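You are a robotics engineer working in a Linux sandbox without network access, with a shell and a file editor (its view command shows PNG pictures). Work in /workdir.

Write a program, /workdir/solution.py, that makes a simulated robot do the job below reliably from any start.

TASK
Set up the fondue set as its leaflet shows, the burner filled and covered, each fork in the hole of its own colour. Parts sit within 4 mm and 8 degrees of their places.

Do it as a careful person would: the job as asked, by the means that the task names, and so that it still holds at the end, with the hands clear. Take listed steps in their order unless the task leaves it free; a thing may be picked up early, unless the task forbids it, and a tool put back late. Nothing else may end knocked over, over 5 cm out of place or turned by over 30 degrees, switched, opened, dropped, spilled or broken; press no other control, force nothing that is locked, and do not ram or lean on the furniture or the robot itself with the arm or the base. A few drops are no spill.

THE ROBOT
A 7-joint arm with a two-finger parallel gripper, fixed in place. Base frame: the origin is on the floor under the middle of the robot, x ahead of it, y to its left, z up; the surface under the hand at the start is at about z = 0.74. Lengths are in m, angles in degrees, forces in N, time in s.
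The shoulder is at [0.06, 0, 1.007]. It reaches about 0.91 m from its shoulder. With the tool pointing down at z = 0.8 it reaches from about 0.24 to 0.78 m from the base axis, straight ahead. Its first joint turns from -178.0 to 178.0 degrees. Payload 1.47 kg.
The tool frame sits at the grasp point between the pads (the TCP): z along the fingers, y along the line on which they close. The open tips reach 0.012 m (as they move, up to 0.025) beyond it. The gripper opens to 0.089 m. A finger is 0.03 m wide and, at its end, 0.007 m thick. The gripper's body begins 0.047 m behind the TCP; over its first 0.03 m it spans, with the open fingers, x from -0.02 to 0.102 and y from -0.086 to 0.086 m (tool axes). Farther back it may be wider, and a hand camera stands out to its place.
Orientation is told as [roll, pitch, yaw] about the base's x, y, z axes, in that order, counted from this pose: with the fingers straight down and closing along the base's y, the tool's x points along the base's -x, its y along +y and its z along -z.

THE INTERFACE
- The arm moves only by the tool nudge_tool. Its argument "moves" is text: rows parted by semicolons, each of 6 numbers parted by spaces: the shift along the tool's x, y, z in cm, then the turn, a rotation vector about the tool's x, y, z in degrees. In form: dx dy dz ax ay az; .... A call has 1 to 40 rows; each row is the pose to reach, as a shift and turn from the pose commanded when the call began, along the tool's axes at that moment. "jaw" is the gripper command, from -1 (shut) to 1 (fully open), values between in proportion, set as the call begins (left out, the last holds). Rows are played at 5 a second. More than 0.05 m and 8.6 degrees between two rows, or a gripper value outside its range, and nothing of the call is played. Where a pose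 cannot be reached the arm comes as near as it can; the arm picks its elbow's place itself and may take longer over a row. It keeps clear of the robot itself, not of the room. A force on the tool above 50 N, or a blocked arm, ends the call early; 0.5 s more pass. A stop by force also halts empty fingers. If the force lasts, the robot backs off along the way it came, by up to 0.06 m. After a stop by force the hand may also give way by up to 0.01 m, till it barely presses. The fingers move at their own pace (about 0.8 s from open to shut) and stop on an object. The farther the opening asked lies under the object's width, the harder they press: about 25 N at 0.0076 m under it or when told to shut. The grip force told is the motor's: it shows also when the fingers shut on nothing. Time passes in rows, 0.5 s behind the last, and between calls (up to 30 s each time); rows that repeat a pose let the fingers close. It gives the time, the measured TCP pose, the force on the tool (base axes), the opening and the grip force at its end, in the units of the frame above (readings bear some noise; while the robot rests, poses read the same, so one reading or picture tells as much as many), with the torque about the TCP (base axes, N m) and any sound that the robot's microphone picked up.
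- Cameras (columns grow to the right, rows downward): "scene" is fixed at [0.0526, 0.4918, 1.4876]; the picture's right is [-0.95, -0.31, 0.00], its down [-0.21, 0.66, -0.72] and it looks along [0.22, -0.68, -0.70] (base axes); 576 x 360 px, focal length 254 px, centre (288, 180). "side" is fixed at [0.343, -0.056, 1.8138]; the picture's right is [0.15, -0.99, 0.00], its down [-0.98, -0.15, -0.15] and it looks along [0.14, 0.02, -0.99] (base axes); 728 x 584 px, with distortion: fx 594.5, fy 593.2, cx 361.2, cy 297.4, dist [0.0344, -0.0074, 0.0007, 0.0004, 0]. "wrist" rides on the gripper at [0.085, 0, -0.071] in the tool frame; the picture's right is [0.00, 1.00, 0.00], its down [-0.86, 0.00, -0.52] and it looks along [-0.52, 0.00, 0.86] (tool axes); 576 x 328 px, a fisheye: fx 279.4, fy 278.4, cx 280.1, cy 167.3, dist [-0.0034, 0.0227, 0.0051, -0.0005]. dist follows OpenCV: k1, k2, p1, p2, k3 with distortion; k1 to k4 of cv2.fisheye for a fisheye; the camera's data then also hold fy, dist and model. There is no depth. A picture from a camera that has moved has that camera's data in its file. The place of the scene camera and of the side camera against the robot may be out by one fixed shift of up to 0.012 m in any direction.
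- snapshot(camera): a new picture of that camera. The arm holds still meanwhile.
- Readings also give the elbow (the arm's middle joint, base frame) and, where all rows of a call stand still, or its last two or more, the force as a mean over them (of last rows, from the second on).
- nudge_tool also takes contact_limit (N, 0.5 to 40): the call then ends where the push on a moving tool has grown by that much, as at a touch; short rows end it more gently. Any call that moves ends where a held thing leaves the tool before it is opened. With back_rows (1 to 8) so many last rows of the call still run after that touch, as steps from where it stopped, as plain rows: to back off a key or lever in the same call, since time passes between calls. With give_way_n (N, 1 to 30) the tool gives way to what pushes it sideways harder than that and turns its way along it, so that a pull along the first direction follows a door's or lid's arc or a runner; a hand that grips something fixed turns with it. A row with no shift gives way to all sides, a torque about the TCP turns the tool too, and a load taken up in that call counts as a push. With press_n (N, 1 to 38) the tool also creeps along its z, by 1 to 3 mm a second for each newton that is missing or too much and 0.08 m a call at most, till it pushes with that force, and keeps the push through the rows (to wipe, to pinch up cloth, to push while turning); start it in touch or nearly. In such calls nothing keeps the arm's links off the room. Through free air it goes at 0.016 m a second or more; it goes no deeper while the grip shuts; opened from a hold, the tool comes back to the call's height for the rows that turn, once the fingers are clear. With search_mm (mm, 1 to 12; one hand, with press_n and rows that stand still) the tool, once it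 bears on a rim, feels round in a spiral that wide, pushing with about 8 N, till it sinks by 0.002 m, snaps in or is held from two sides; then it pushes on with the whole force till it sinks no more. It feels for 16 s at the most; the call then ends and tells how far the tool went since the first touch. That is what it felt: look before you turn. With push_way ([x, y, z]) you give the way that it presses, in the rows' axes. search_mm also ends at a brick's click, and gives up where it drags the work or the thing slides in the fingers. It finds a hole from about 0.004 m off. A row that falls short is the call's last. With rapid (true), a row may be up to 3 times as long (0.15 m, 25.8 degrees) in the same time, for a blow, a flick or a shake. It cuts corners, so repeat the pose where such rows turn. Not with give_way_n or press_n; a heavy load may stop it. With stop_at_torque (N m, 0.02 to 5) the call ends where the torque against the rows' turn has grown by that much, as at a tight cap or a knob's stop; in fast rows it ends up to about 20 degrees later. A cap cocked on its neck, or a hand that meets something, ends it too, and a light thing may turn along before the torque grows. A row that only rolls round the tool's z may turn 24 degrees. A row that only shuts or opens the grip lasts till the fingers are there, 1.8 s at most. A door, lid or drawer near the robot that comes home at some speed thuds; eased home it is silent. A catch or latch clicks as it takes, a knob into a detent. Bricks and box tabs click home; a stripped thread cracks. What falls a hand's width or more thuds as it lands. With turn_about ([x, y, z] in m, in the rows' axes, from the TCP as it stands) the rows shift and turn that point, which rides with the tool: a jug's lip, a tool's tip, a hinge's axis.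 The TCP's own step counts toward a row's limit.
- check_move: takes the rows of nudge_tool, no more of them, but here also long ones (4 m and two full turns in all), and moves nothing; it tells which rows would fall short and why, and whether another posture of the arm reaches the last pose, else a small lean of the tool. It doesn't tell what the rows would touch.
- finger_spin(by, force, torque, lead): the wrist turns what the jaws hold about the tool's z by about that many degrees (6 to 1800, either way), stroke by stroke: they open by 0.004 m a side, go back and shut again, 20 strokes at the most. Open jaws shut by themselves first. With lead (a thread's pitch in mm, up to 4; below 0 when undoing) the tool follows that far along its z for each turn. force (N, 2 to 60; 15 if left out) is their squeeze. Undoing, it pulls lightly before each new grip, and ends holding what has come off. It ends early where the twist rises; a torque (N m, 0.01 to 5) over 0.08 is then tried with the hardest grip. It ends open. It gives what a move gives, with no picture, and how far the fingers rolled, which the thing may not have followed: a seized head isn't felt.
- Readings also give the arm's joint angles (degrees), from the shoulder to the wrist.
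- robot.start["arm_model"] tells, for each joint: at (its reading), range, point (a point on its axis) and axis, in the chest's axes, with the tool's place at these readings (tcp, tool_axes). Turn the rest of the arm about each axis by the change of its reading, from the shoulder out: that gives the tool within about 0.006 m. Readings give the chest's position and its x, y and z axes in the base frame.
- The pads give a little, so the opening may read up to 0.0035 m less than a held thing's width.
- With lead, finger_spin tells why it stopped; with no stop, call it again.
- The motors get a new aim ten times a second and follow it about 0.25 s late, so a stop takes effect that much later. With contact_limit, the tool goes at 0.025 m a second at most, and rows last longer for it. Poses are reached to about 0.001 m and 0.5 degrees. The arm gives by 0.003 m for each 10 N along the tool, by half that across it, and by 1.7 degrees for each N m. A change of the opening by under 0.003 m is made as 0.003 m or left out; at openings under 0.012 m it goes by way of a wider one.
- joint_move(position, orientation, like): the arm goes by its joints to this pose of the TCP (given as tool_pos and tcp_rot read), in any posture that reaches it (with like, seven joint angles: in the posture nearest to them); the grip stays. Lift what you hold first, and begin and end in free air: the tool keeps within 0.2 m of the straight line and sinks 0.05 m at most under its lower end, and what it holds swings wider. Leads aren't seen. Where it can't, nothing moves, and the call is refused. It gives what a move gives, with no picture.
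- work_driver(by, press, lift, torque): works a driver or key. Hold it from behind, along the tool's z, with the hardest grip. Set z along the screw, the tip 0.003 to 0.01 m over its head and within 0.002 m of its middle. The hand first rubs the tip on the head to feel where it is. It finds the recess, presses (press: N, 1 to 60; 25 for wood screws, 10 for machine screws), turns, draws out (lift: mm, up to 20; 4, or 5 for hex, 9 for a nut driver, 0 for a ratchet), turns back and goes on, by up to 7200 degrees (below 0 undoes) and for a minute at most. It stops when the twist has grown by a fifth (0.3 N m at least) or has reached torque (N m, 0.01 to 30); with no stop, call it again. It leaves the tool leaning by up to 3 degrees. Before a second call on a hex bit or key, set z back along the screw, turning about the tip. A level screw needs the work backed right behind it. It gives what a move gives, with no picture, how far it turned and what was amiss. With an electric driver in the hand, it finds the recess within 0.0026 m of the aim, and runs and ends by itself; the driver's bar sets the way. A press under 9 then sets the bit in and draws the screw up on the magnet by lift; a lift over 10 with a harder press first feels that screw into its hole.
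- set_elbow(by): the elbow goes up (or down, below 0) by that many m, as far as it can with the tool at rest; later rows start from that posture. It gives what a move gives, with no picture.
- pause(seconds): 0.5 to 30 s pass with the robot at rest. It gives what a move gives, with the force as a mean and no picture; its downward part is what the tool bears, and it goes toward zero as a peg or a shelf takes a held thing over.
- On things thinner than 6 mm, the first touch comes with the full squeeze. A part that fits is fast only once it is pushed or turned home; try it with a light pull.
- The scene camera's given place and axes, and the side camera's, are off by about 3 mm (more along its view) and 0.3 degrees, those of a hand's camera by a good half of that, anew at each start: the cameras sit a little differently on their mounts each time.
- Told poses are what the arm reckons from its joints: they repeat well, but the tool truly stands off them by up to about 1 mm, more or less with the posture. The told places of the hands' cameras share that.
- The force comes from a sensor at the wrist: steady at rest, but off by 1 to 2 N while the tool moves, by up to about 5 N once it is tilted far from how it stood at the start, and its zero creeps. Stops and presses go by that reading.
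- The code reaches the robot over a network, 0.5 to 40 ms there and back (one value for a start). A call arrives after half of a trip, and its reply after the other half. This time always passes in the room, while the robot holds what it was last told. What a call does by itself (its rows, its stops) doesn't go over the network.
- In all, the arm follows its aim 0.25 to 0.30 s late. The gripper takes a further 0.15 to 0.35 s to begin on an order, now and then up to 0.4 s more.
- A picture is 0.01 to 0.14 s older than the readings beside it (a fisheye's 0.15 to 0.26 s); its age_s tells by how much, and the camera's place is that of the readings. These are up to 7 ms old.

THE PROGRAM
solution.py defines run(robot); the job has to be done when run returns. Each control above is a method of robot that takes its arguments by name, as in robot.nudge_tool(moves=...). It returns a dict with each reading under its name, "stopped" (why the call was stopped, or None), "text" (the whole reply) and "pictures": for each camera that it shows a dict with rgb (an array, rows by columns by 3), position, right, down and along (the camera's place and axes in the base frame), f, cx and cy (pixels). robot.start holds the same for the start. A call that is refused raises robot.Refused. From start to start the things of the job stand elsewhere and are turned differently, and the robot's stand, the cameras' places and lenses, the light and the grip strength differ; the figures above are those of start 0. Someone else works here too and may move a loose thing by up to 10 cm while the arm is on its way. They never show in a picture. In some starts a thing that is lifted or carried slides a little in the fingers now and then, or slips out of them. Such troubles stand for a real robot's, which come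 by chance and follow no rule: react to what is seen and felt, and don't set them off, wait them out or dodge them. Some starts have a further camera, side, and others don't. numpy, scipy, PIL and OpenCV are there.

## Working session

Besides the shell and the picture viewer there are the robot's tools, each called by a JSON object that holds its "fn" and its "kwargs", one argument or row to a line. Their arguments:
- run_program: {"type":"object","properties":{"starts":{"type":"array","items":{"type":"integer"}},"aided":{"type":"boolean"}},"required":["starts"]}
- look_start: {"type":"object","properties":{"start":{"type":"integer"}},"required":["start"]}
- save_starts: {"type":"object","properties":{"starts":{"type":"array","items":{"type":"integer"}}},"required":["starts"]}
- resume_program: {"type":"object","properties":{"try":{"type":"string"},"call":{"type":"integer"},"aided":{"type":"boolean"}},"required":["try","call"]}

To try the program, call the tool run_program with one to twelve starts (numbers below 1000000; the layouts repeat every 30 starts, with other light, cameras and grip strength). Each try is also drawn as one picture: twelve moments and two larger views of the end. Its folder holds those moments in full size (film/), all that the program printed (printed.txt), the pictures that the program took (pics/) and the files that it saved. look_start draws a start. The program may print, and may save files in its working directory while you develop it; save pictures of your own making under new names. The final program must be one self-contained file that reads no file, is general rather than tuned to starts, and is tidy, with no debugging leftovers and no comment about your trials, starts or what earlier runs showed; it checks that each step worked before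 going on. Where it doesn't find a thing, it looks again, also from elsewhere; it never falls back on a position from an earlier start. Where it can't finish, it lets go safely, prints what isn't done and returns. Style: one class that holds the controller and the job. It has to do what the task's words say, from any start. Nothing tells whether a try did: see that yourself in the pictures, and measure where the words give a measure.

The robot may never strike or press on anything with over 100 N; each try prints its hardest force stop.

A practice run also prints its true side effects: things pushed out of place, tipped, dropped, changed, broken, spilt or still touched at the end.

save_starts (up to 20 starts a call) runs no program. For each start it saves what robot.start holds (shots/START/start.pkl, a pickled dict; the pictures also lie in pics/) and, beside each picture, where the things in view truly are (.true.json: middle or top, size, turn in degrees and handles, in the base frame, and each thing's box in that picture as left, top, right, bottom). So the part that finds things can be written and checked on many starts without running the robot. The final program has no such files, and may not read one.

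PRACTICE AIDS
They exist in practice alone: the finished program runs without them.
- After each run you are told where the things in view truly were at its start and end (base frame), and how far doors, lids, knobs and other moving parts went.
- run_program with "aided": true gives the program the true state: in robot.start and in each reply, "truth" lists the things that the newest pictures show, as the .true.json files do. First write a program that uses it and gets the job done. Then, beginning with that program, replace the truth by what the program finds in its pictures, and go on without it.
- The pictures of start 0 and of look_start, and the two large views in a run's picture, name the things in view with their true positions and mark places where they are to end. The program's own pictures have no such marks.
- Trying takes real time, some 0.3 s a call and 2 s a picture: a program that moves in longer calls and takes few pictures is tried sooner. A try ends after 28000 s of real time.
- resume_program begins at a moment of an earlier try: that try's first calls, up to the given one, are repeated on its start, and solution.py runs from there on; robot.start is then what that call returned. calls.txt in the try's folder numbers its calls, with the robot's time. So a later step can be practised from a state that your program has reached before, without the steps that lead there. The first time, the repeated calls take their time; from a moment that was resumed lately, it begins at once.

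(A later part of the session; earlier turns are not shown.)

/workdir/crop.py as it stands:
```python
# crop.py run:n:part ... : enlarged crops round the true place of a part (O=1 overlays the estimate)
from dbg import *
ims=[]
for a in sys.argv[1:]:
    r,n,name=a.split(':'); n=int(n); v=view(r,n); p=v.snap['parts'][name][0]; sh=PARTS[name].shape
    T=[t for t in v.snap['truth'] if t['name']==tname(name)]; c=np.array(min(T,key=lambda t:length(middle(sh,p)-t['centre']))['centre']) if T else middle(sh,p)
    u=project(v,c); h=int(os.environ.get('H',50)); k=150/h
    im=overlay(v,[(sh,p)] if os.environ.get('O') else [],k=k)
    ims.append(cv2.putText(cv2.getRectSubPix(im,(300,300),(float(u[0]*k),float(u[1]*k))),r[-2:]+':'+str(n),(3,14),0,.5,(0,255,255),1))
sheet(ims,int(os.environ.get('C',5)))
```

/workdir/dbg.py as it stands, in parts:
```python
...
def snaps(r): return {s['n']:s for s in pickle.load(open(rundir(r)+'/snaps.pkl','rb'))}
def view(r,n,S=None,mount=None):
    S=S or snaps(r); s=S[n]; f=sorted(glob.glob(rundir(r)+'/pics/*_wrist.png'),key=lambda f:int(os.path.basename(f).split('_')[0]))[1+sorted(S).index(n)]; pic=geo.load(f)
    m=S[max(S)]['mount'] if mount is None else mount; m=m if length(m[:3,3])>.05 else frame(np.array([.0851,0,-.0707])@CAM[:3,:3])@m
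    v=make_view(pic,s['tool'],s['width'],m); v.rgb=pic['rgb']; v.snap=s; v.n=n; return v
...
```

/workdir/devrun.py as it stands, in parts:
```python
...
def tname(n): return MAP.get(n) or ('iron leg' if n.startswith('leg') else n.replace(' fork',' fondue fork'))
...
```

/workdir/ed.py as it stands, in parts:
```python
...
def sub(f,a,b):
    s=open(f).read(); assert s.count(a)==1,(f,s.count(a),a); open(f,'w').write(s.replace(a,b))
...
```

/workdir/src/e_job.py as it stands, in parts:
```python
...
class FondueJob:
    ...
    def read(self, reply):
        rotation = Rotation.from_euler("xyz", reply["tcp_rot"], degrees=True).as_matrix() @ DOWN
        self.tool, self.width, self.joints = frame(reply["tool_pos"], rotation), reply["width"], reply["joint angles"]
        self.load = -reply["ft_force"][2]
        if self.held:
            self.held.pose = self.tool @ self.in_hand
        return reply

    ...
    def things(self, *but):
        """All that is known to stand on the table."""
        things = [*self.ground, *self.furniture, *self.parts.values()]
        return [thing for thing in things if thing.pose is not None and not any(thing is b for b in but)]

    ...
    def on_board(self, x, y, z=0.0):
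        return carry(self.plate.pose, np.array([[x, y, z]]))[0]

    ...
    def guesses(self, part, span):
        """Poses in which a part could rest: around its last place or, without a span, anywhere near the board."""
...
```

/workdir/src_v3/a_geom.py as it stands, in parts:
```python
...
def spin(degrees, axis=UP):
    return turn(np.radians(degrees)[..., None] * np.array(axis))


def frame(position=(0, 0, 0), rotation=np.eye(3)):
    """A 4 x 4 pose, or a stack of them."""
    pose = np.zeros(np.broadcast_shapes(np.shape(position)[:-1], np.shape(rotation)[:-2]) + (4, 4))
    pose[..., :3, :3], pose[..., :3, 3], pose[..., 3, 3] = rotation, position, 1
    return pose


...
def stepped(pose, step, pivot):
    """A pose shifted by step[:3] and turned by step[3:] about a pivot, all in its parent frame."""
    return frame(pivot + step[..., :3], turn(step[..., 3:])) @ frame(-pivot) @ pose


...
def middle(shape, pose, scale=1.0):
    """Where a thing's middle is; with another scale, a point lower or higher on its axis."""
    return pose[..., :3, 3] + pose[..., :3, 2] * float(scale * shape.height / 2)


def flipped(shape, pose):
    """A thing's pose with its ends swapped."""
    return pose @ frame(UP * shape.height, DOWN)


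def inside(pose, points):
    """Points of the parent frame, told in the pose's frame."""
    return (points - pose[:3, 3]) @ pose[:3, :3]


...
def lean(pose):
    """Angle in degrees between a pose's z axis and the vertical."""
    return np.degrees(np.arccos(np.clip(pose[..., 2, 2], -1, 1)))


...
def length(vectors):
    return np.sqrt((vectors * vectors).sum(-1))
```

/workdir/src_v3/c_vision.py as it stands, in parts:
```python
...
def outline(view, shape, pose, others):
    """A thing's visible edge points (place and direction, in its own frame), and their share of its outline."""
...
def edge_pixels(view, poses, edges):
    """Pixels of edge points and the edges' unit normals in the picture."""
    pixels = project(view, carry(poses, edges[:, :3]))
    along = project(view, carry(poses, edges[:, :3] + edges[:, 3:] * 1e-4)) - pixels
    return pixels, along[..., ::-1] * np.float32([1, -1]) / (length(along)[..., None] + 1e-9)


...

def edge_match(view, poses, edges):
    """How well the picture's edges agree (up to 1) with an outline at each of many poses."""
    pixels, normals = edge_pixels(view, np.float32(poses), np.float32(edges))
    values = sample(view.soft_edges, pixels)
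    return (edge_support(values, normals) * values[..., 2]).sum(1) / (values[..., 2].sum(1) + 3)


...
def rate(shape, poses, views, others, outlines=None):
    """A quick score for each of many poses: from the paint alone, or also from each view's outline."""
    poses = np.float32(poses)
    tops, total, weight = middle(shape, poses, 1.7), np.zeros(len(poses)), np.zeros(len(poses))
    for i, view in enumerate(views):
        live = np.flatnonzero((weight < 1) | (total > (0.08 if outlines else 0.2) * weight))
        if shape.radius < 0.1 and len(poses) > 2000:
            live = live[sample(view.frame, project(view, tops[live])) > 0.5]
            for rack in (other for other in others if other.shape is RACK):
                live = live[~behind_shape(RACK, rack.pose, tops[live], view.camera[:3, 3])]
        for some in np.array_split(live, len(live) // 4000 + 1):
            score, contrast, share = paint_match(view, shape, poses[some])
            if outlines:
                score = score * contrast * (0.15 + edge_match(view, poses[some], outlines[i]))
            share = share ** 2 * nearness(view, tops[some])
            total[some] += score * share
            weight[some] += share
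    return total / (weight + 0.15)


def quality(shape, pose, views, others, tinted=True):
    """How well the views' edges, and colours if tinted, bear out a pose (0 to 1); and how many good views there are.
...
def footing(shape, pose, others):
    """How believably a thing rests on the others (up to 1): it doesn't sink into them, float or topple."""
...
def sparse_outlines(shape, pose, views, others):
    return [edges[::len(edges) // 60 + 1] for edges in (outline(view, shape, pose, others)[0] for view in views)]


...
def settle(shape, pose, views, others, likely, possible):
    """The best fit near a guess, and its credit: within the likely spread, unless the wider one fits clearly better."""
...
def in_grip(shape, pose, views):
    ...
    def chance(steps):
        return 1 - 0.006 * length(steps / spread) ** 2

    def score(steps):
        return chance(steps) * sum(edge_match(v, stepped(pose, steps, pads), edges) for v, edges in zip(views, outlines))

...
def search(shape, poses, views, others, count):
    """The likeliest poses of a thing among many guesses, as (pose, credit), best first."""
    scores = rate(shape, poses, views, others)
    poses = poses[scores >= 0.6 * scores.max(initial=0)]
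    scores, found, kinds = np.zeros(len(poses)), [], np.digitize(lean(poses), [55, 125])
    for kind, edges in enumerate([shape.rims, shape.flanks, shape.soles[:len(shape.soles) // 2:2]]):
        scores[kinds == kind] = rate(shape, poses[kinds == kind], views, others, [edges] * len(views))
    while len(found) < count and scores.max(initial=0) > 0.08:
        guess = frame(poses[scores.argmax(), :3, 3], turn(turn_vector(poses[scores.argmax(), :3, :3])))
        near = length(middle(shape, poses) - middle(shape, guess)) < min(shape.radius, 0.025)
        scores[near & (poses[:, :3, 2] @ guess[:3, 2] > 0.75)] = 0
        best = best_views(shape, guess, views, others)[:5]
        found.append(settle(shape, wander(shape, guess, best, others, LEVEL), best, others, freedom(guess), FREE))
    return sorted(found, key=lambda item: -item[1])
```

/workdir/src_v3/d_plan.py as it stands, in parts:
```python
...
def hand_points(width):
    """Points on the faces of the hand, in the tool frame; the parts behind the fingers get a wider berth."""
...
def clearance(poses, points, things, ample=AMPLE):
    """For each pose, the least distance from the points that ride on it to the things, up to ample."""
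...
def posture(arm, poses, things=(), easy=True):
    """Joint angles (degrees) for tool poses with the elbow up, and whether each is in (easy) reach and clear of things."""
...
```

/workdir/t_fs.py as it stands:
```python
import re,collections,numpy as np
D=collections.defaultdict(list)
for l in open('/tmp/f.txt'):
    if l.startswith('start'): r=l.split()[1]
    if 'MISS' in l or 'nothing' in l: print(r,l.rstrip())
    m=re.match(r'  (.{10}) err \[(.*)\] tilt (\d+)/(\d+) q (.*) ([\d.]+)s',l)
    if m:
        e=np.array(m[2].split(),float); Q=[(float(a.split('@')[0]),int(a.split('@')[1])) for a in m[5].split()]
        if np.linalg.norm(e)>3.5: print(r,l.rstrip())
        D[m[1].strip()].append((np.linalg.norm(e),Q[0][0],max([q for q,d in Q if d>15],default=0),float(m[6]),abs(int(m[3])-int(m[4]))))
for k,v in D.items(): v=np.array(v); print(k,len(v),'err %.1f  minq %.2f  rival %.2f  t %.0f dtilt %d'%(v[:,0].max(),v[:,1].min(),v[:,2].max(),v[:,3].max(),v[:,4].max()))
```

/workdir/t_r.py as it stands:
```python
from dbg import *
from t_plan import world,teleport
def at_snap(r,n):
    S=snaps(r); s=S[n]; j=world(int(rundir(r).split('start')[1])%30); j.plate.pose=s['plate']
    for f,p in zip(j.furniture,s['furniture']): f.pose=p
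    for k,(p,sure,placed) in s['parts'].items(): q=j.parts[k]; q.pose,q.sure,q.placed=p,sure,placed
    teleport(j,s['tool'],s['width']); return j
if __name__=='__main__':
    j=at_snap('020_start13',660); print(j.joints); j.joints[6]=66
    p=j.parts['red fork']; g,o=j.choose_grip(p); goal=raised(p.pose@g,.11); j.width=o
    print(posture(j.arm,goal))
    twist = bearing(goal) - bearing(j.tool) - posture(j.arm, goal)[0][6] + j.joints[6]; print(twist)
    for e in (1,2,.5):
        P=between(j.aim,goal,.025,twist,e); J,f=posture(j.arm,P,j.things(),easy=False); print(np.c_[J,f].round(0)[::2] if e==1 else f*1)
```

View /workdir/v/m.png

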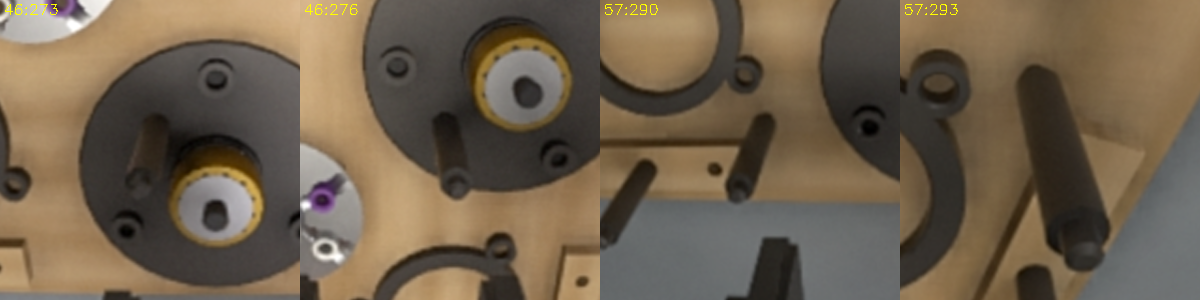

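```bash
cd /workdir && export OMP_NUM_THREADS=1 && cat > t_l.py <<'E'
from t_r import *
for r,ns in (('031_start46',(273,276)),('031_start57',(290,293))):
  for k in (1,2):
    j=at_snap(r,ns[k-1]); S=snaps(r); p=j.parts['leg 1']; p.pose=S[ns[0]]['parts']['leg 1'][0]; p.origin=frame(j.on_board(-.07,.165,.003))
    V=[view(r,n,S) for n in ns[:k]]; t=[t for t in S[ns[0]]['truth'] if t['name']=='iron leg'][-1]; true=frame(np.array(t['centre'])-UP*.0502)
    G=j.guesses(p,.14); O=j.things(p); up=lean(G)<5; d=length(middle(LEG,G)-t['centre']); near=(d<.004)&up
    sc=rate(LEG,G,V,O); print(r,k,len(G),up.sum(),near.sum(),'paint max %.2f near %s'%(sc.max(),sc[near].round(2)),'kept',(sc>.6*sc.max()).sum())
    s2=rate(LEG,G[near],V,O,[LEG.rims]*k); keep=sc>.6*sc.max(); s3=rate(LEG,G[keep&~up],V,O,[LEG.flanks]*k); s4=rate(LEG,G[keep&up],V,O,[LEG.rims]*k); print('  rims near',s2.round(2),'best up',s4.max().round(2),'best lying',s3.max().round(2),'flank near',rate(LEG,G[near],V,O,[LEG.flanks]*k).round(2))
    q=settle(LEG,true,V,O,LEVEL,FREE); print('  true credit',q[1],quality(LEG,q[0],V,O),footing(LEG,q[0],O))
E
python3 t_l.py
```

```text
031_start46 1 102757 4378 4 paint max 0.92 near [0.77 0.76 0.77 0.76] kept 23827
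  rims near [0.12 0.14 0.12 0.14] best up 0.32 best lying 0.34 flank near [0.22 0.22 0.22 0.22]
  true credit 0.3804263185758486 (np.float64(0.3804263185758486), np.float64(0.724394178641471)) 1.0
031_start46 2 102757 4378 4 paint max 0.94 near [0.87 0.86 0.87 0.86] kept 29797
  rims near [0.18 0.17 0.18 0.17] best up 0.23 best lying 0.34 flank near [0.16 0.12 0.16 0.12]
  true credit 0.4857398624791537 (np.float64(0.4857398624791537), np.float64(1.4334458097472451)) 1.0
031_start57 1 111682 4606 2 paint max 0.94 near [0.47 0.47] kept 25666
  rims near [0.05 0.05] best up 0.33 best lying 0.39 flank near [0.12 0.12]
  true credit 0.5410812627279669 (np.float64(0.5410812627279669), np.float64(0.5966742661538937)) 1.0
031_start57 2 111682 4606 2 paint max 0.94 near [0.79 0.79] kept 26873
  rims near [0.09 0.09] best up 0.33 best lying 0.43 flank near [0.36 0.36]
  true credit 0.7062076880765962 (np.float64(0.7062076880765962), np.float64(3.9737840304875123)) 1.0
```

```bash
cd /workdir && cat t_t.py t_d.py ed.py t_find.sh; sed -n 1,30p t_find.py 2>/dev/null; grep -h -E "TEST DROP" -B0 runs/03*/events.txt | wc -l; for r in 031_start49 031_start55 031_start50 031_start54; do echo == $r; grep -n -E "TEST DROP|find|inspect|!!" runs/$r/events.txt | tail -9 | cut -c1-150; done
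```

```text
# tumbled samples: search results
from t_r import *
from smp import samples
CASES=samples()+[('027_start49','fuel gel',[91,95,100,103]),('027_start50','fuel gel',[108,111,115]),('027_start54','fuel gel',[73,77,80,89]),('027_start56','collar',[121,125,128]),('027_start57','fuel gel',[97,101,104])]
def setup(r,name,N):
    S=snaps(r); N=[n for n in N if n in S]; j=at_snap(r,N[0]); p=j.parts[name]; p.origin=p.pose
    j.views=[view(r,n,S) for n in N]; j.shots=len(N); p.since=0
    T=[t for n in N for t in S[n]['truth'] if t['name']==tname(name)]; t=min(T,key=lambda t:length(p.pose[:3,3]-t['centre']))
    return j,p,t
if __name__=='__main__':
  for r,name,N in CASES:
    if name not in sys.argv[1].split(','): continue
    j,p,t=setup(r,name,N); t0=time.time(); p.pose=frame(np.array(t['centre'])+[.003,-.004,-.012])
    G=j.guesses(p,.03); F=search(p.shape,G,j.views,j.things(p),6)
    print(r[-2:],name,len(j.views),'tilt',t['tilt'],' | '.join('%.2f %.0fmm l%d a%d'%(m,1000*length(middle(p.shape,q)-t['centre']),lean(q),np.degrees(np.arctan2(q[1,2],q[0,2]))) for q,m in F[:5]),len(G),'%.0fs'%(time.time()-t0),flush=True)
# offline detour planning for the tumbled samples
from t_t import *
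for r,name,N in CASES:
    if name not in sys.argv[1].split(','): continue
    j,p,t=setup(r,name,N); t0=time.time(); p.pose=frame(np.array(t['centre'])+[.003,-.004,-.012])
    ok=j.find(p,.04,.34); out='%s %s tilt %d found %d %.0fmm l%d %.0fs'%(r[-2:],name,t['tilt'],ok,1000*length(middle(p.shape,p.pose)-t['centre']),lean(p.pose),time.time()-t0)
    for k in range(4*ok):
        t0=time.time()
        try: g,o,rest=j.choose_grip(p)
        except RuntimeError as e: out+=' **%s'%e; break
        out+=' | h%d pick %d'%([h is p.hold for h in p.holds].index(True),lean((p.pose@g)[:3,:3]@DOWN))
        if rest is None: out+=' seat'; break
        out+=' put %d l%d at %s %.0fs'%(lean((rest@g)[:3,:3]@DOWN),round(lean(rest)),(rest[:2,3]*1000).round(),time.time()-t0)
        p.pose=rest if lean(rest)>50 else frame([*rest[:2,3],.752])
    print(out,flush=True)
import re
A,B,C,D,E=['/workdir/src/'+f for f in ('a_geom.py','b_shapes.py','c_vision.py','d_plan.py','e_job.py')]
def sub(f,a,b):
    s=open(f).read(); assert s.count(a)==1,(f,s.count(a),a); open(f,'w').write(s.replace(a,b))
def fn(f,name,new):
    """replace a function or method by name"""
    s=open(f).read(); m=re.search(r'^( *)def '+name+r'\(',s,flags=re.M); assert m,name
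    ind=m.group(1); end=re.compile(r'\n\n+(?= {0,%d}\S)'%len(ind)).search(s,m.end()); end=end.start() if end else len(s.rstrip('\n'))
    new=new.strip('\n')
    open(f,'w').write(s[:m.start()]+new+s[end:] if new else s[:m.start()]+s[end:].lstrip('\n'))
export OMP_NUM_THREADS=1
R=($(ls runs/*/snaps.pkl | cut -d/ -f2 | awk -F start '{k=$2%30; a[k]=$0} END{for(k in a) print a[k]}')); h=$((${#R[@]}/2)); python3 t_find.py ${R[@]:0:$h} > /tmp/f1.txt 2>&1 & python3 t_find.py ${R[@]:$h} > /tmp/f2.txt 2>&1; wait; cat /tmp/f1.txt /tmp/f2.txt > /tmp/f.txt; python3 t_fs.py | grep -v -E "(white fork|yellow for) err"
from dbg import *
import lib
_search=search; LAST=[]
def search(*a):
    r=_search(*a); LAST[:]=r; return r
lib.search=search
class J(FondueJob):
    def find_plate(self): self.views=self.pre; self.shots=10; self.plate.pose=self.P
    def look_at(self,*a): pass
    def calibrate(self): pass
    def find(self,part,span=None,bar=FOUND):
        t0=time.time(); ok=super().find(part,span,bar); n=tname(part.name)
        if not LAST: print('   ',part.name,'nothing'); return ok
        c=middle(part.shape,LAST[0][0]); t=min([self.T[x] for x in self.T if x==n or n=='iron leg' and x.startswith(n)],key=lambda t:length(c-t['centre'])); e=(c-t['centre'])*1000
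        if n=='iron pot ring': e[0]+=10
        print('  %-10s'%part.name[:10],'err',e.round(1),'tilt %.0f/%d'%(lean(LAST[0][0]),t['tilt']),'q',' '.join('%.2f@%d'%(q,1000*length(pose[:3,3]-LAST[0][0][:3,3])) for pose,q in LAST),'%.1fs'%(time.time()-t0),'' if ok else 'MISS',flush=True)
        return ok
    def locate(self,part): part.sure or self.find(part)
if __name__=='__main__':
  for r in sys.argv[1:]:
    s=int(r.split('start')[1])%30; S=snaps(r); st=pickle.load(open(f'shots/{s}/start.pkl','rb')); j=J(Record(start=st)); j.T=truth(s); print('start',r)
    j.pre=[view(r,n,S) for n in sorted(S)[:10]]; j.P=S[sorted(S)[10]]['plate']
    j.survey()
67
== 031_start49
669: inspect leg 2 [465.1 163.  761.2] l90 h-128 ERR [ 0.1 -0.   1.2] tilt 90 yaw 143   8.2s
670: choose_grip !! there is no room to grip it []
671: pick !! there is no room to grip it []
679: find leg 2 [465.7 162.5 763.4] l86 h51 ERR [ 0.7 -0.5  3.4] tilt 90 yaw 143 True 0.63 0.64 0.21 0.17 0.25 0.28 0.63 0.2 0.05 3.6s
692: find leg 2 [465.1 162.8 761.4] l90 h-128 ERR [ 0.1 -0.2  1.4] tilt 90 yaw 143 True 0.66 0.66 0.66 0.66 0.66 0.41 0.66 0.26 0.07 7.8s
693: inspect leg 2 [465.1 162.8 761.4] l90 h-128 ERR [ 0.1 -0.2  1.4] tilt 90 yaw 143   8.6s
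694: choose_grip !! there is no room to grip it []
695: pick !! there is no room to grip it []
699: set_up !! leg 2: it could not be set up []
== 031_start55
824: inspect leg 3 [544.1 198.2 759.5] l90 h-145 ERR [-0.9  0.2 -1.5] tilt 90 yaw -55   8.3s
825: choose_grip !! there is no room to grip it []
826: pick !! there is no room to grip it []
834: find leg 3 [544.1 198.4 759.4] l90 h-145 ERR [-0.9  0.4 -1.6] tilt 90 yaw -55 True 0.66 0.67 0.25 0.3 0.66 0.27 0.67 0.13 0.11 3.7s
848: find leg 3 [544.5 198.5 759.5] l90 h-145 ERR [-0.5  0.5 -1.5] tilt 90 yaw -55 True 0.59 0.59 0.6 0.08 0.06 0.59 0.59 0.06 0.11 7.5s
849: inspect leg 3 [544.5 198.5 759.5] l90 h-145 ERR [-0.5  0.5 -1.5] tilt 90 yaw -55   8.3s
850: choose_grip !! there is no room to grip it []
851: pick !! there is no room to grip it []
855: set_up !! leg 3: it could not be set up []
== 031_start50
657: find fork ring [579.7  30.7 959.9] l0 h-0 ERR [-128.3  -98.3  194.9] tilt 180 yaw -1 False 0.12 0.05 0.0 0.03 0.11 0.04 0.09 0.04 37.8s
661: find fork ring [579.7  30.7 959.9] l0 h-0 ERR [-128.3  -98.3  194.9] tilt 180 yaw -1 False 0.11 0.07 0.05 0.11 0.04 0.12 0.09 0.04 40.4s
665: find fork ring [579.7  30.7 959.9] l0 h-0 ERR [-128.3  -98.3  194.9] tilt 180 yaw -1 False 0.11 0.05 0.04 0.06 0.05 0.12 0.09 0.04 43.5s
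669: find fork ring [579.7  30.7 959.9] l0 h-0 ERR [-128.3  -98.3  194.9] tilt 180 yaw -1 False 0.06 0.15 0.06 0.0 0.07 0.06 0.09 0.03 45.0s
673: find fork ring [579.7  30.7 959.9] l0 h-0 ERR [-128.3  -98.3  194.9] tilt 180 yaw -1 False 0.1 0.06 0.06 0.02 0.05 0.05 0.05 0.03 45.5s
677: find fork ring [579.7  30.7 959.9] l0 h-0 ERR [-128.3  -98.3  194.9] tilt 180 yaw -1 False 0.1 0.06 0.06 0.02 0.05 0.05 0.05 0.03 48.6s
681: find fork ring [579.7  30.7 959.9] l0 h-0 ERR [-128.3  -98.3  194.9] tilt 180 yaw -1 False 0.09 0.06 0.06 0.02 0.07 0.05 0.1 0.03 48.9s
682: pick !! fork ring: it was not found []
683: set_up !! fork ring: it was not found []
== 031_start54
927: find fork ring [551.5 209.7 966.2] l0 h0 ERR [-131.5 -135.3  201.2] tilt 180 yaw -48 False 0.15 0.16 0.06 0.1 0.08 0.15 0.03 0.04 35.9s
931: find fork ring [551.5 209.7 966.2] l0 h0 ERR [-131.5 -135.3  201.2] tilt 180 yaw -48 False 0.15 0.16 0.07 0.06 0.1 0.08 0.03 0.04 40.0s
935: find fork ring [551.5 209.7 966.2] l0 h0 ERR [-131.5 -135.3  201.2] tilt 180 yaw -48 False 0.08 0.06 0.15 0.05 0.04 0.07 0.03 0.03 41.6s
940: find fork ring [551.5 209.7 966.2] l0 h0 ERR [-131.5 -135.3  201.2] tilt 180 yaw -48 False 0.04 0.0 0.05 0.12 0.07 0.09 0.03 0.03 41.9s
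944: find fork ring [551.5 209.7 966.2] l0 h0 ERR [-131.5 -135.3  201.2] tilt 180 yaw -48 False 0.09 0.04 0.0 0.12 0.05 0.08 0.02 0.03 43.3s
948: find fork ring [551.5 209.7 966.2] l0 h0 ERR [-131.5 -135.3  201.2] tilt 180 yaw -48 False 0.09 0.04 0.0 0.12 0.05 0.08 0.02 0.03 47.0s
952: find fork ring [551.5 209.7 966.2] l0 h0 ERR [-131.5 -135.3  201.2] tilt 180 yaw -48 False 0.09 0.04 0.0 0.05 0.08 0.04 0.02 0.03 47.2s
953: pick !! fork ring: it was not found []
954: set_up !! fork ring: it was not found []
```

```bash
cd /workdir && export OMP_NUM_THREADS=1 && for r in 031_start49 031_start55 031_start50 031_start54; do echo == $r; grep -n -A16 -E "TEST DROP" runs/$r/events.txt | grep -E "DROP|snap|find" | tail -4 | cut -c1-100; done; grep -n snap runs/031_start49/events.txt | tail -3;  grep -n snap runs/031_start55/events.txt | tail -3
```

```text
== 031_start49
476: TEST DROP 0.48
486-   #301 snap
487- find leg 2 [467.1 161.6 768. ] l81 h45 ERR [ 2.1 -1.4  8. ] tilt 90 yaw 143 True 0.56 0.56 0.25
490-   #304 snap
== 031_start55
624: TEST DROP 0.00
633-   #393 snap
634- find leg 3 [543.5 199.  759.4] l90 h-145 ERR [-1.5  1.  -1.6] tilt 90 yaw -55 True 0.62 0.62 0.
638-   #397 snap
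== 031_start50
642-   #393 snap
643- find fork ring [579.7  30.7 959.9] l0 h-0 ERR [-128.3  -98.3  194.9] tilt 180 yaw -1 False 0.0 
646-   #396 snap
647- find fork ring [579.7  30.7 959.9] l0 h-0 ERR [-128.3  -98.3  194.9] tilt 180 yaw -1 False 0.0 
== 031_start54
912-   #566 snap
913- find fork ring [551.5 209.7 966.2] l0 h0 ERR [-131.5 -135.3  201.2] tilt 180 yaw -48 False 0.08
916-   #569 snap
917- find fork ring [551.5 209.7 966.2] l0 h0 ERR [-131.5 -135.3  201.2] tilt 180 yaw -48 False 0.09
682:   #408 snap
686:   #411 snap
690:   #414 snap
838:   #509 snap
842:   #512 snap
846:   #515 snap
```

```bash
cd /workdir && export OMP_NUM_THREADS=1 && RAW=1 K=1.1 python3 dbg.py 031_start49 301 && cp v/m.png v/a.png && RAW=1 K=1.1 python3 dbg.py 031_start55 393 && cp v/m.png v/b.png && RAW=1 K=1.1 python3 dbg.py 031_start50 396 && cp v/m.png v/c.png && RAW=1 K=1.1 python3 dbg.py 031_start54 569 && python3 -c "
import cv2,numpy as np
I=[cv2.imread('v/%s.png'%n)[:360,:633] for n in 'abcm']; cv2.imwrite('v/m.png',np.vstack([np.hstack(I[:2]),np.hstack(I[2:])]))"
```

```text
(no output)
```

View /workdir/v/m.png

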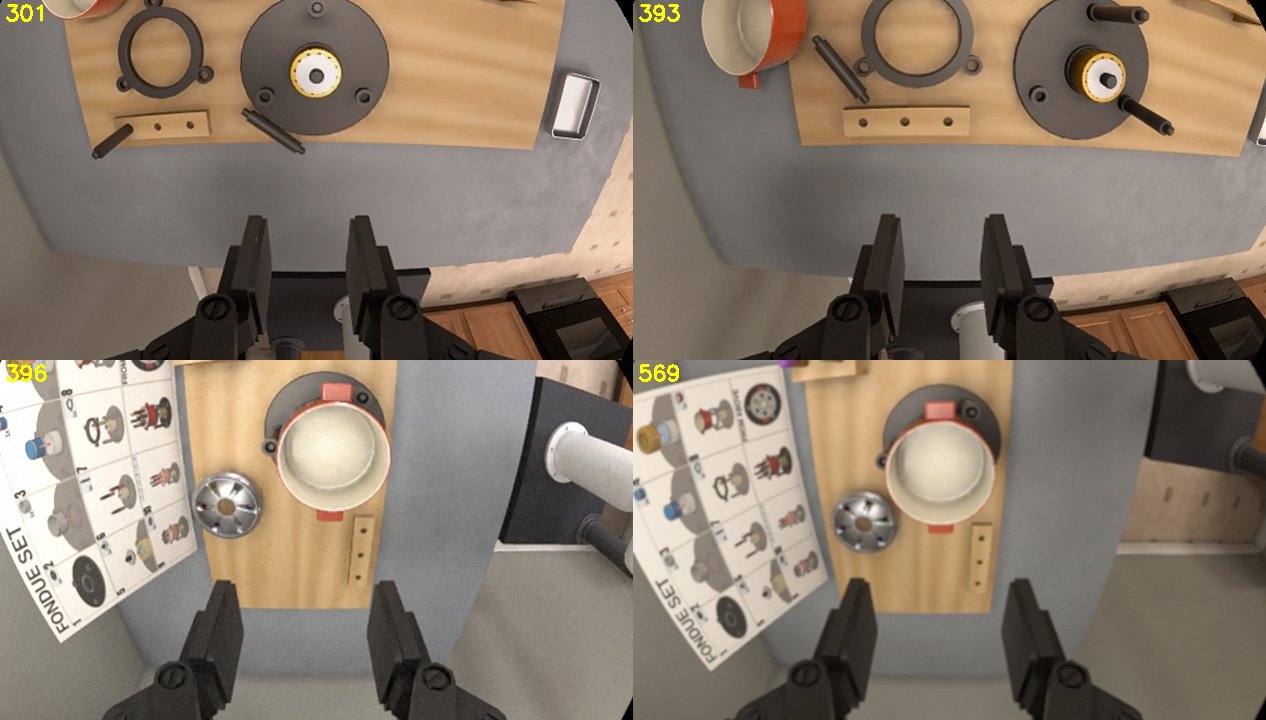

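```bash
cd /workdir && export OMP_NUM_THREADS=1 && python3 - <<'E'
import glob,re,collections
tot=0
for f in sorted(glob.glob('runs/*/events.txt')):
    s=open(f).read()
    cur=None; out=[]
    L=s.split('\n')
    for i,l in enumerate(L):
        if l.startswith('set_up '): cur=l[7:-4]
        if ('slipped' in l or 'no longer' in l) and l.startswith((' place',' pick',' lay_down')):
            prev=[x for x in L[i-6:i] if x.startswith('   #') and 'nudge' in x]
            z=re.search(r'\[ *([-\d.]+) +([-\d.]+) +([-\d.]+)\]',prev[-1]) if prev else None
            out.append('%s@%s'%(cur,z.group(3) if z else '?'))
    n=len(re.findall(r'^set_up ',s,flags=re.M)); tot+=n
    if out: print(f.split('/')[1],n,out)
print(tot,'parts')
E
cat > t_n.py <<'E'
from t_r import *
for r,n,name in (('031_start55',515,'leg 3'),('031_start49',414,'leg 2')):
    j=at_snap(r,n); p=j.parts[name]; pose=p.pose@frame(rotation=spin(np.degrees(np.arctan2(p.pose[2,1],p.pose[2,0]))))
    for q in (pose,flipped(LEG,pose)):
        q=q@frame(rotation=spin(np.degrees(np.arctan2(q[2,1],q[2,0])))); T=q@p.hold.grips; T=T[(lean(T[:,:3,:3]@DOWN)<58)&(abs(T[:,2,1])<.6)]
        for t in T[abs(T[:,2,1])<.1][-18:]:
            print(name,'lean %.0f'%lean(t[:3,:3]@DOWN),'z %.0f'%(1000*inside(q,t[:3,3])[2]),posture(j.arm,t,j.things(p))[1]*1,'ground %.1f'%(1000*clearance(t,hand_points(p.hold.width),j.ground)),[(n,round(1000*float(clearance(t,hand_points(.023),[o])),1)) for n,o in [*j.parts.items(),*enumerate(j.furniture)] if o is not p and clearance(t,hand_points(.023),[o])<.003])
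        break
E
python3 t_n.py
```

```text
018_start2 7 ['leg 3@889.5']
018_start25 16 ['collar@848.5', 'collar@862.4']
019_start22 5 ['collar@811.2', 'collar@860.6', 'leg 1@875.4']
020_start22 13 ['snuffer@828.6']
022_start11 10 ['fork ring@975.2']
022_start7 16 ['pot ring@909.3']
024_start12 16 ['pot@962.6']
025_start30 7 ['burner cup@813.5']
025_start32 8 ['burner cup@830.1']
025_start35 16 ['burner cup@0.2']
026_start30 16 ['pot@860.4', 'fork ring@829.7']
026_start31 9 ['pot@865.1']
026_start32 16 ['burner cup@827.8', 'leg 1@881.9', 'fork ring@959.2']
026_start41 16 ['leg 3@-134.9']
027_start49 2 ['fuel gel@849.4']
030_start70 4 ['collar@0.8']
030_start73 4 ['snuffer@862.7']
526 parts
leg 3 lean 35 z 74 0 ground 1.2 [('pot ring', -0.8)]
leg 3 lean 35 z 61 0 ground 1.2 [('pot ring', -1.7), (2, -2.9)]
leg 3 lean 35 z 88 0 ground 1.2 [('pot ring', -0.1), (2, 1.6)]
leg 3 lean 20 z 66 0 ground 1.2 [('pot ring', -2.1)]
leg 3 lean 20 z 53 0 ground 1.2 [('pot ring', -1.5)]
leg 3 lean 20 z 80 0 ground 1.2 [('pot ring', -1.6)]
leg 3 lean 0 z 58 0 ground 1.2 [('pot ring', -1.6)]
leg 3 lean 0 z 45 0 ground 1.2 [('pot ring', -0.4)]
leg 3 lean 0 z 72 0 ground 1.2 [('pot ring', -1.5)]
leg 3 lean 35 z 74 0 ground 1.2 [('pot ring', -0.8)]
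leg 3 lean 35 z 61 0 ground 1.2 [('pot ring', -1.7)]
leg 3 lean 35 z 88 0 ground 1.2 [('pot ring', -0.1), (2, 1.6)]
leg 3 lean 20 z 66 0 ground 1.2 [('pot ring', -2.1)]
leg 3 lean 20 z 53 0 ground 1.2 [('pot ring', -1.5)]
leg 3 lean 20 z 80 0 ground 1.2 [('pot ring', -1.6)]
leg 3 lean 0 z 58 1 ground 1.2 [('pot ring', -1.6), ('pot', -1.4)]
leg 3 lean 0 z 45 1 ground 1.2 [('pot ring', -0.4), ('pot', -1.7)]
leg 3 lean 0 z 72 1 ground 1.2 [('pot ring', -1.5), ('pot', -0.6)]
leg 2 lean 31 z 74 1 ground -2.6 []
leg 2 lean 31 z 61 1 ground -3.4 [('pot ring', 2.1)]
leg 2 lean 31 z 88 1 ground -1.7 []
leg 2 lean 16 z 66 1 ground -2.6 []
leg 2 lean 16 z 53 1 ground -3.4 []
leg 2 lean 16 z 80 1 ground -1.7 []
leg 2 lean 4 z 58 1 ground -4.4 []
leg 2 lean 4 z 45 1 ground -4.5 []
leg 2 lean 4 z 72 1 ground -3.5 []
leg 2 lean 31 z 74 0 ground -2.6 []
leg 2 lean 31 z 61 0 ground -3.4 []
leg 2 lean 31 z 88 0 ground -1.7 []
leg 2 lean 16 z 66 0 ground -2.6 []
leg 2 lean 16 z 53 0 ground -3.4 []
leg 2 lean 16 z 80 0 ground -1.7 []
leg 2 lean 4 z 58 1 ground -4.4 []
leg 2 lean 4 z 45 1 ground -4.5 []
leg 2 lean 4 z 72 1 ground -3.5 []
```

```bash
cd /workdir && export OMP_NUM_THREADS=1 && python3 - <<'E'
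from ed import *
sub(A,'''def inside(pose, points):''','''def toward(shape, pose, view):
    """A round thing's pose, spun so that its x axis points to the camera; any other thing's pose as it is."""
    if shape.period:
        return pose
    z = pose[..., :3, 2]
    y = np.cross(z, view.camera[:3, 3] - pose[..., :3, 3])
    y /= length(y)[..., None] + 1e-9
    return frame(pose[..., :3, 3], np.stack([np.cross(y, z), y, z], -1))


def inside(pose, points):''')
sub(C,'''def edge_match(view, poses, edges):
    """How well the picture's edges agree (up to 1) with an outline at each of many poses."""
    pixels, normals = edge_pixels(view, np.float32(poses), np.float32(edges))''','''def edge_match(view, shape, poses, edges):
    """How well the picture's edges agree (up to 1) with a sparse outline at each of many poses."""
    pixels, normals = edge_pixels(view, np.float32(toward(shape, poses, view)), np.float32(edges))''')
sub(C,'edge_match(view, poses[some], outlines[i])','edge_match(view, shape, poses[some], outlines[i])')
sub(C,'''    return [edges[::len(edges) // 60 + 1] for edges in (outline(view, shape, pose, others)[0] for view in views)]''','''    """Up to 60 of a thing's visible edge points for each view."""
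    outlines = [outline(view, shape, toward(shape, pose, view), others)[0] for view in views]
    return [edges[::len(edges) // 60 + 1] for edges in outlines]''')
sub(C,'''        return chance(steps) * sum(edge_match(v, stepped(pose, steps, pads), edges) for v, edges in zip(views, outlines))''','''        poses = stepped(pose, steps, pads)
        return chance(steps) * sum(edge_match(view, shape, poses, edges) for view, edges in zip(views, outlines))''')
E
cat > t_l.py <<'E'
from t_r import *
import re
# every leg/fork that was searched for after a drop: first two pictures
for f in sorted(glob.glob('runs/0[23]*/events.txt')):
  r=f.split('/')[1]; L=open(f).read().split('\n')
  for i,l in enumerate(L):
    m=re.match(r'recover (leg \d|\w+ fork)',l)
    if not m or not re.search('drop|slipped',L[i-1]): continue
    name=m.group(1); ns=[int(x.split()[0][1:]) for x in L[i:i+14] if x.endswith(' snap')][:2]; S=snaps(r)
    if not ns or not S[ns[0]]['truth']: continue
    out='%s %s'%(r,name)
    for k in range(1,len(ns)+1):
        j=at_snap(r,ns[0]); p=j.parts[name]; p.origin=frame(j.on_board(-.07,.165,.003)); O=j.things(p); V=[view(r,n,S) for n in ns[:k]]
        T=[t for n in ns for t in S[n]['truth'] if t['name']==tname(name) and min(length(middle(o.shape,o.pose)-t['centre']) for o in O)>.008]
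        if not T: out+=' unseen'; break
        t=T[0]; t0=time.time(); F=search(p.shape,j.guesses(p,.14),V,O,6); d=[1000*length(middle(p.shape,q)-t['centre']) for q,m in F]
        out+=' | tilt %d d%.0f true %s false %.2f'%(t['tilt'],1000*length((middle(p.shape,p.pose)-t['centre'])[:2]),next(('%.2f@%.0f'%(m,e) for (q,m),e in zip(F,d) if e<15),'----'),max([m for (q,m),e in zip(F,d) if e>=15],default=0))
    print(out,flush=True)
E
time python3 t_l.py
```

```text
026_start32 leg 1 | tilt 0 d1 true 0.51@3 false 0.56
026_start41 leg 3 | tilt 0 d0 true ---- false 0.57
027_start46 leg 1 | tilt 0 d97 true ---- false 0.28 | tilt 0 d97 true ---- false 0.28
027_start46 leg 3 | tilt 0 d93 true ---- false 0.58
031_start46 leg 1 | tilt 0 d48 true ---- false 0.31 | tilt 0 d48 true ---- false 0.24
031_start49 leg 1 | tilt 0 d95 true 0.59@1 false 0.25 | tilt 0 d95 true 0.63@1 false 0.31
031_start49 leg 2 | tilt 90 d61 true 0.56@8 false 0.40 | tilt 90 d61 true 0.67@1 false 0.16
031_start54 leg 2 | tilt 0 d93 true ---- false 0.26 | tilt 0 d93 true ---- false 0.26
031_start55 leg 1 | tilt 0 d95 true ---- false 0.31 | tilt 0 d95 true ---- false 0.27
031_start55 leg 2 | tilt 0 d24 true ---- false 0.27 | tilt 0 d24 true ---- false 0.22
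031_start55 leg 3 | tilt 90 d125 true 0.62@2 false 0.33 | tilt 90 d125 true 0.58@1 false 0.25
031_start57 leg 1 | tilt 0 d97 true ---- false 0.29 | tilt 0 d97 true ---- false 0.32
real	1m22.587s
user	1m20.736s
sys	0m0.372s
```

```bash
cd /workdir && export OMP_NUM_THREADS=1 && python3 - <<'E'
from ed import *
sub(C,'''    for kind, edges in enumerate([shape.rims, shape.flanks, shape.soles[:len(shape.soles) // 2:2]]):''','''    tops = shape.flanks if shape.slender else shape.rims
    for kind, edges in enumerate([tops, shape.flanks, shape.soles[:len(shape.soles) // 2:2]]):''')
sub(C,'''        scores[near & (poses[:, :3, 2] @ guess[:3, 2] > 0.75)] = 0
''','''        scores[kinds == kinds[scores.argmax()]] *= 0.88
        scores[near & (poses[:, :3, 2] @ guess[:3, 2] > 0.75)] = 0
''')
E
time python3 t_l.py
```

```text
026_start32 leg 1 | tilt 0 d1 true 0.51@3 false 0.57
026_start41 leg 3 | tilt 0 d0 true ---- false 0.57
027_start46 leg 1 | tilt 0 d97 true ---- false 0.33 | tilt 0 d97 true 0.50@3 false 0.38
027_start46 leg 3 | tilt 0 d93 true 0.59@4 false 0.30
031_start46 leg 1 | tilt 0 d48 true ---- false 0.31 | tilt 0 d48 true 0.49@0 false 0.33
031_start49 leg 1 | tilt 0 d95 true 0.59@1 false 0.25 | tilt 0 d95 true 0.63@1 false 0.31
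031_start49 leg 2 | tilt 90 d61 true 0.56@8 false 0.36 | tilt 90 d61 true 0.67@1 false 0.22
031_start54 leg 2 | tilt 0 d93 true 0.59@1 false 0.29 | tilt 0 d93 true 0.60@0 false 0.29
031_start55 leg 1 | tilt 0 d95 true 0.49@1 false 0.31 | tilt 0 d95 true 0.66@1 false 0.27
031_start55 leg 2 | tilt 0 d24 true 0.55@1 false 0.27 | tilt 0 d24 true 0.58@0 false 0.27
031_start55 leg 3 | tilt 90 d125 true 0.62@2 false 0.32 | tilt 90 d125 true 0.58@1 false 0.29
031_start57 leg 1 | tilt 0 d97 true 0.54@2 false 0.28 | tilt 0 d97 true 0.70@2 false 0.32
real	1m19.863s
user	1m18.809s
sys	0m0.178s
```

```bash
cd /workdir && export OMP_NUM_THREADS=1 && grep -E "snap$" runs/031_start50/events.txt | tail -10 | tr -d ' \n'; grep -E "snap$" runs/031_start54/events.txt | tail -10 | tr -d ' \n'; H=60 C=4 python3 crop.py "031_start50:393:fork ring" "031_start50:396:fork ring" "031_start54:566:fork ring" "031_start54:569:fork ring" ; grep -B12 -A3 "TEST DROP" runs/031_start50/events.txt | tail -17 | cut -c1-150
```

```text
#393snap#396snap#400snap#404snap#407snap#410snap#413snap#416snap#419snap#422snap#566snap#569snap#573snap#577snap#580snap#583snap#587snap#590snap#593snap#596snap--
   #381 snap
 look_around fork ring [703.8 120.3 765.8] l0 h-1 ERR [-0.2  0.3  0.8] tilt 0 yaw -91  e0.59 e0.73 0.65 0.4s
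   #382 t664 nudge 1  [703.9 120.  816.5] [ -0.4   0.1 179.2] w44.0 F [0.3 0.7 0.4] J3 18 J7 19 
   #383 t670 nudge 27 {'contact_limit': 4} [704.1 120.5 789.3] [ -0.3   0.1 179.2] w44.0 F [0.4 0.9 1. ] J3 19 J7 20 
 feel  left 0.5  0.0s
   #384 t672 nudge 3 {'jaw': -1.0} [704.1 120.  790.3] [ -0.2   0.1 179.2] w36.9 F [-0.6  0.4  2.8] J3 19 J7 20 
   #385 t673 nudge 3  [703.4 119.9 805. ] [ -0.2   0.1 179.2] w36.9 F [ 0.1  0.8 -0.8] J3 20 J7 20 
 pick fork ring [703.4 120.  781.1] l0 h-1 ERR [-0.6 -0.  16.1] tilt 0 yaw -91   1.3s
place fork ring ...
   #386 t674 nudge 2  [703.5 120.  829.1] [ -0.2   0.  179.2] w36.9 F [-0.1  0.4 -1.1] J3 20 J7 20 
   #387 t676 nudge 5  [634.3  70.9 980.7] [ -0.2   0.  179.7] w36.9 F [ 0.2  0.9 -0.8] J3 22 J7 13 
   #388 t678 nudge 6 {'jaw': 0.191} [579.7  30.6 983.8] [ -0.2   0.  179.7] w53.2 F [0.5 0.6 0.6] J3 21 J7 6  heard: thud
 TEST DROP 0.48
 place !! drop 0.5 []
recover fork ring ...
   #389 t679 nudge 3 {'jaw': 0.196} [579.5  30.6 983.4] [ -0.2   0.  179.8] w53.2 F [0.2 0.8 0.6] J3 21 J7 6 
```

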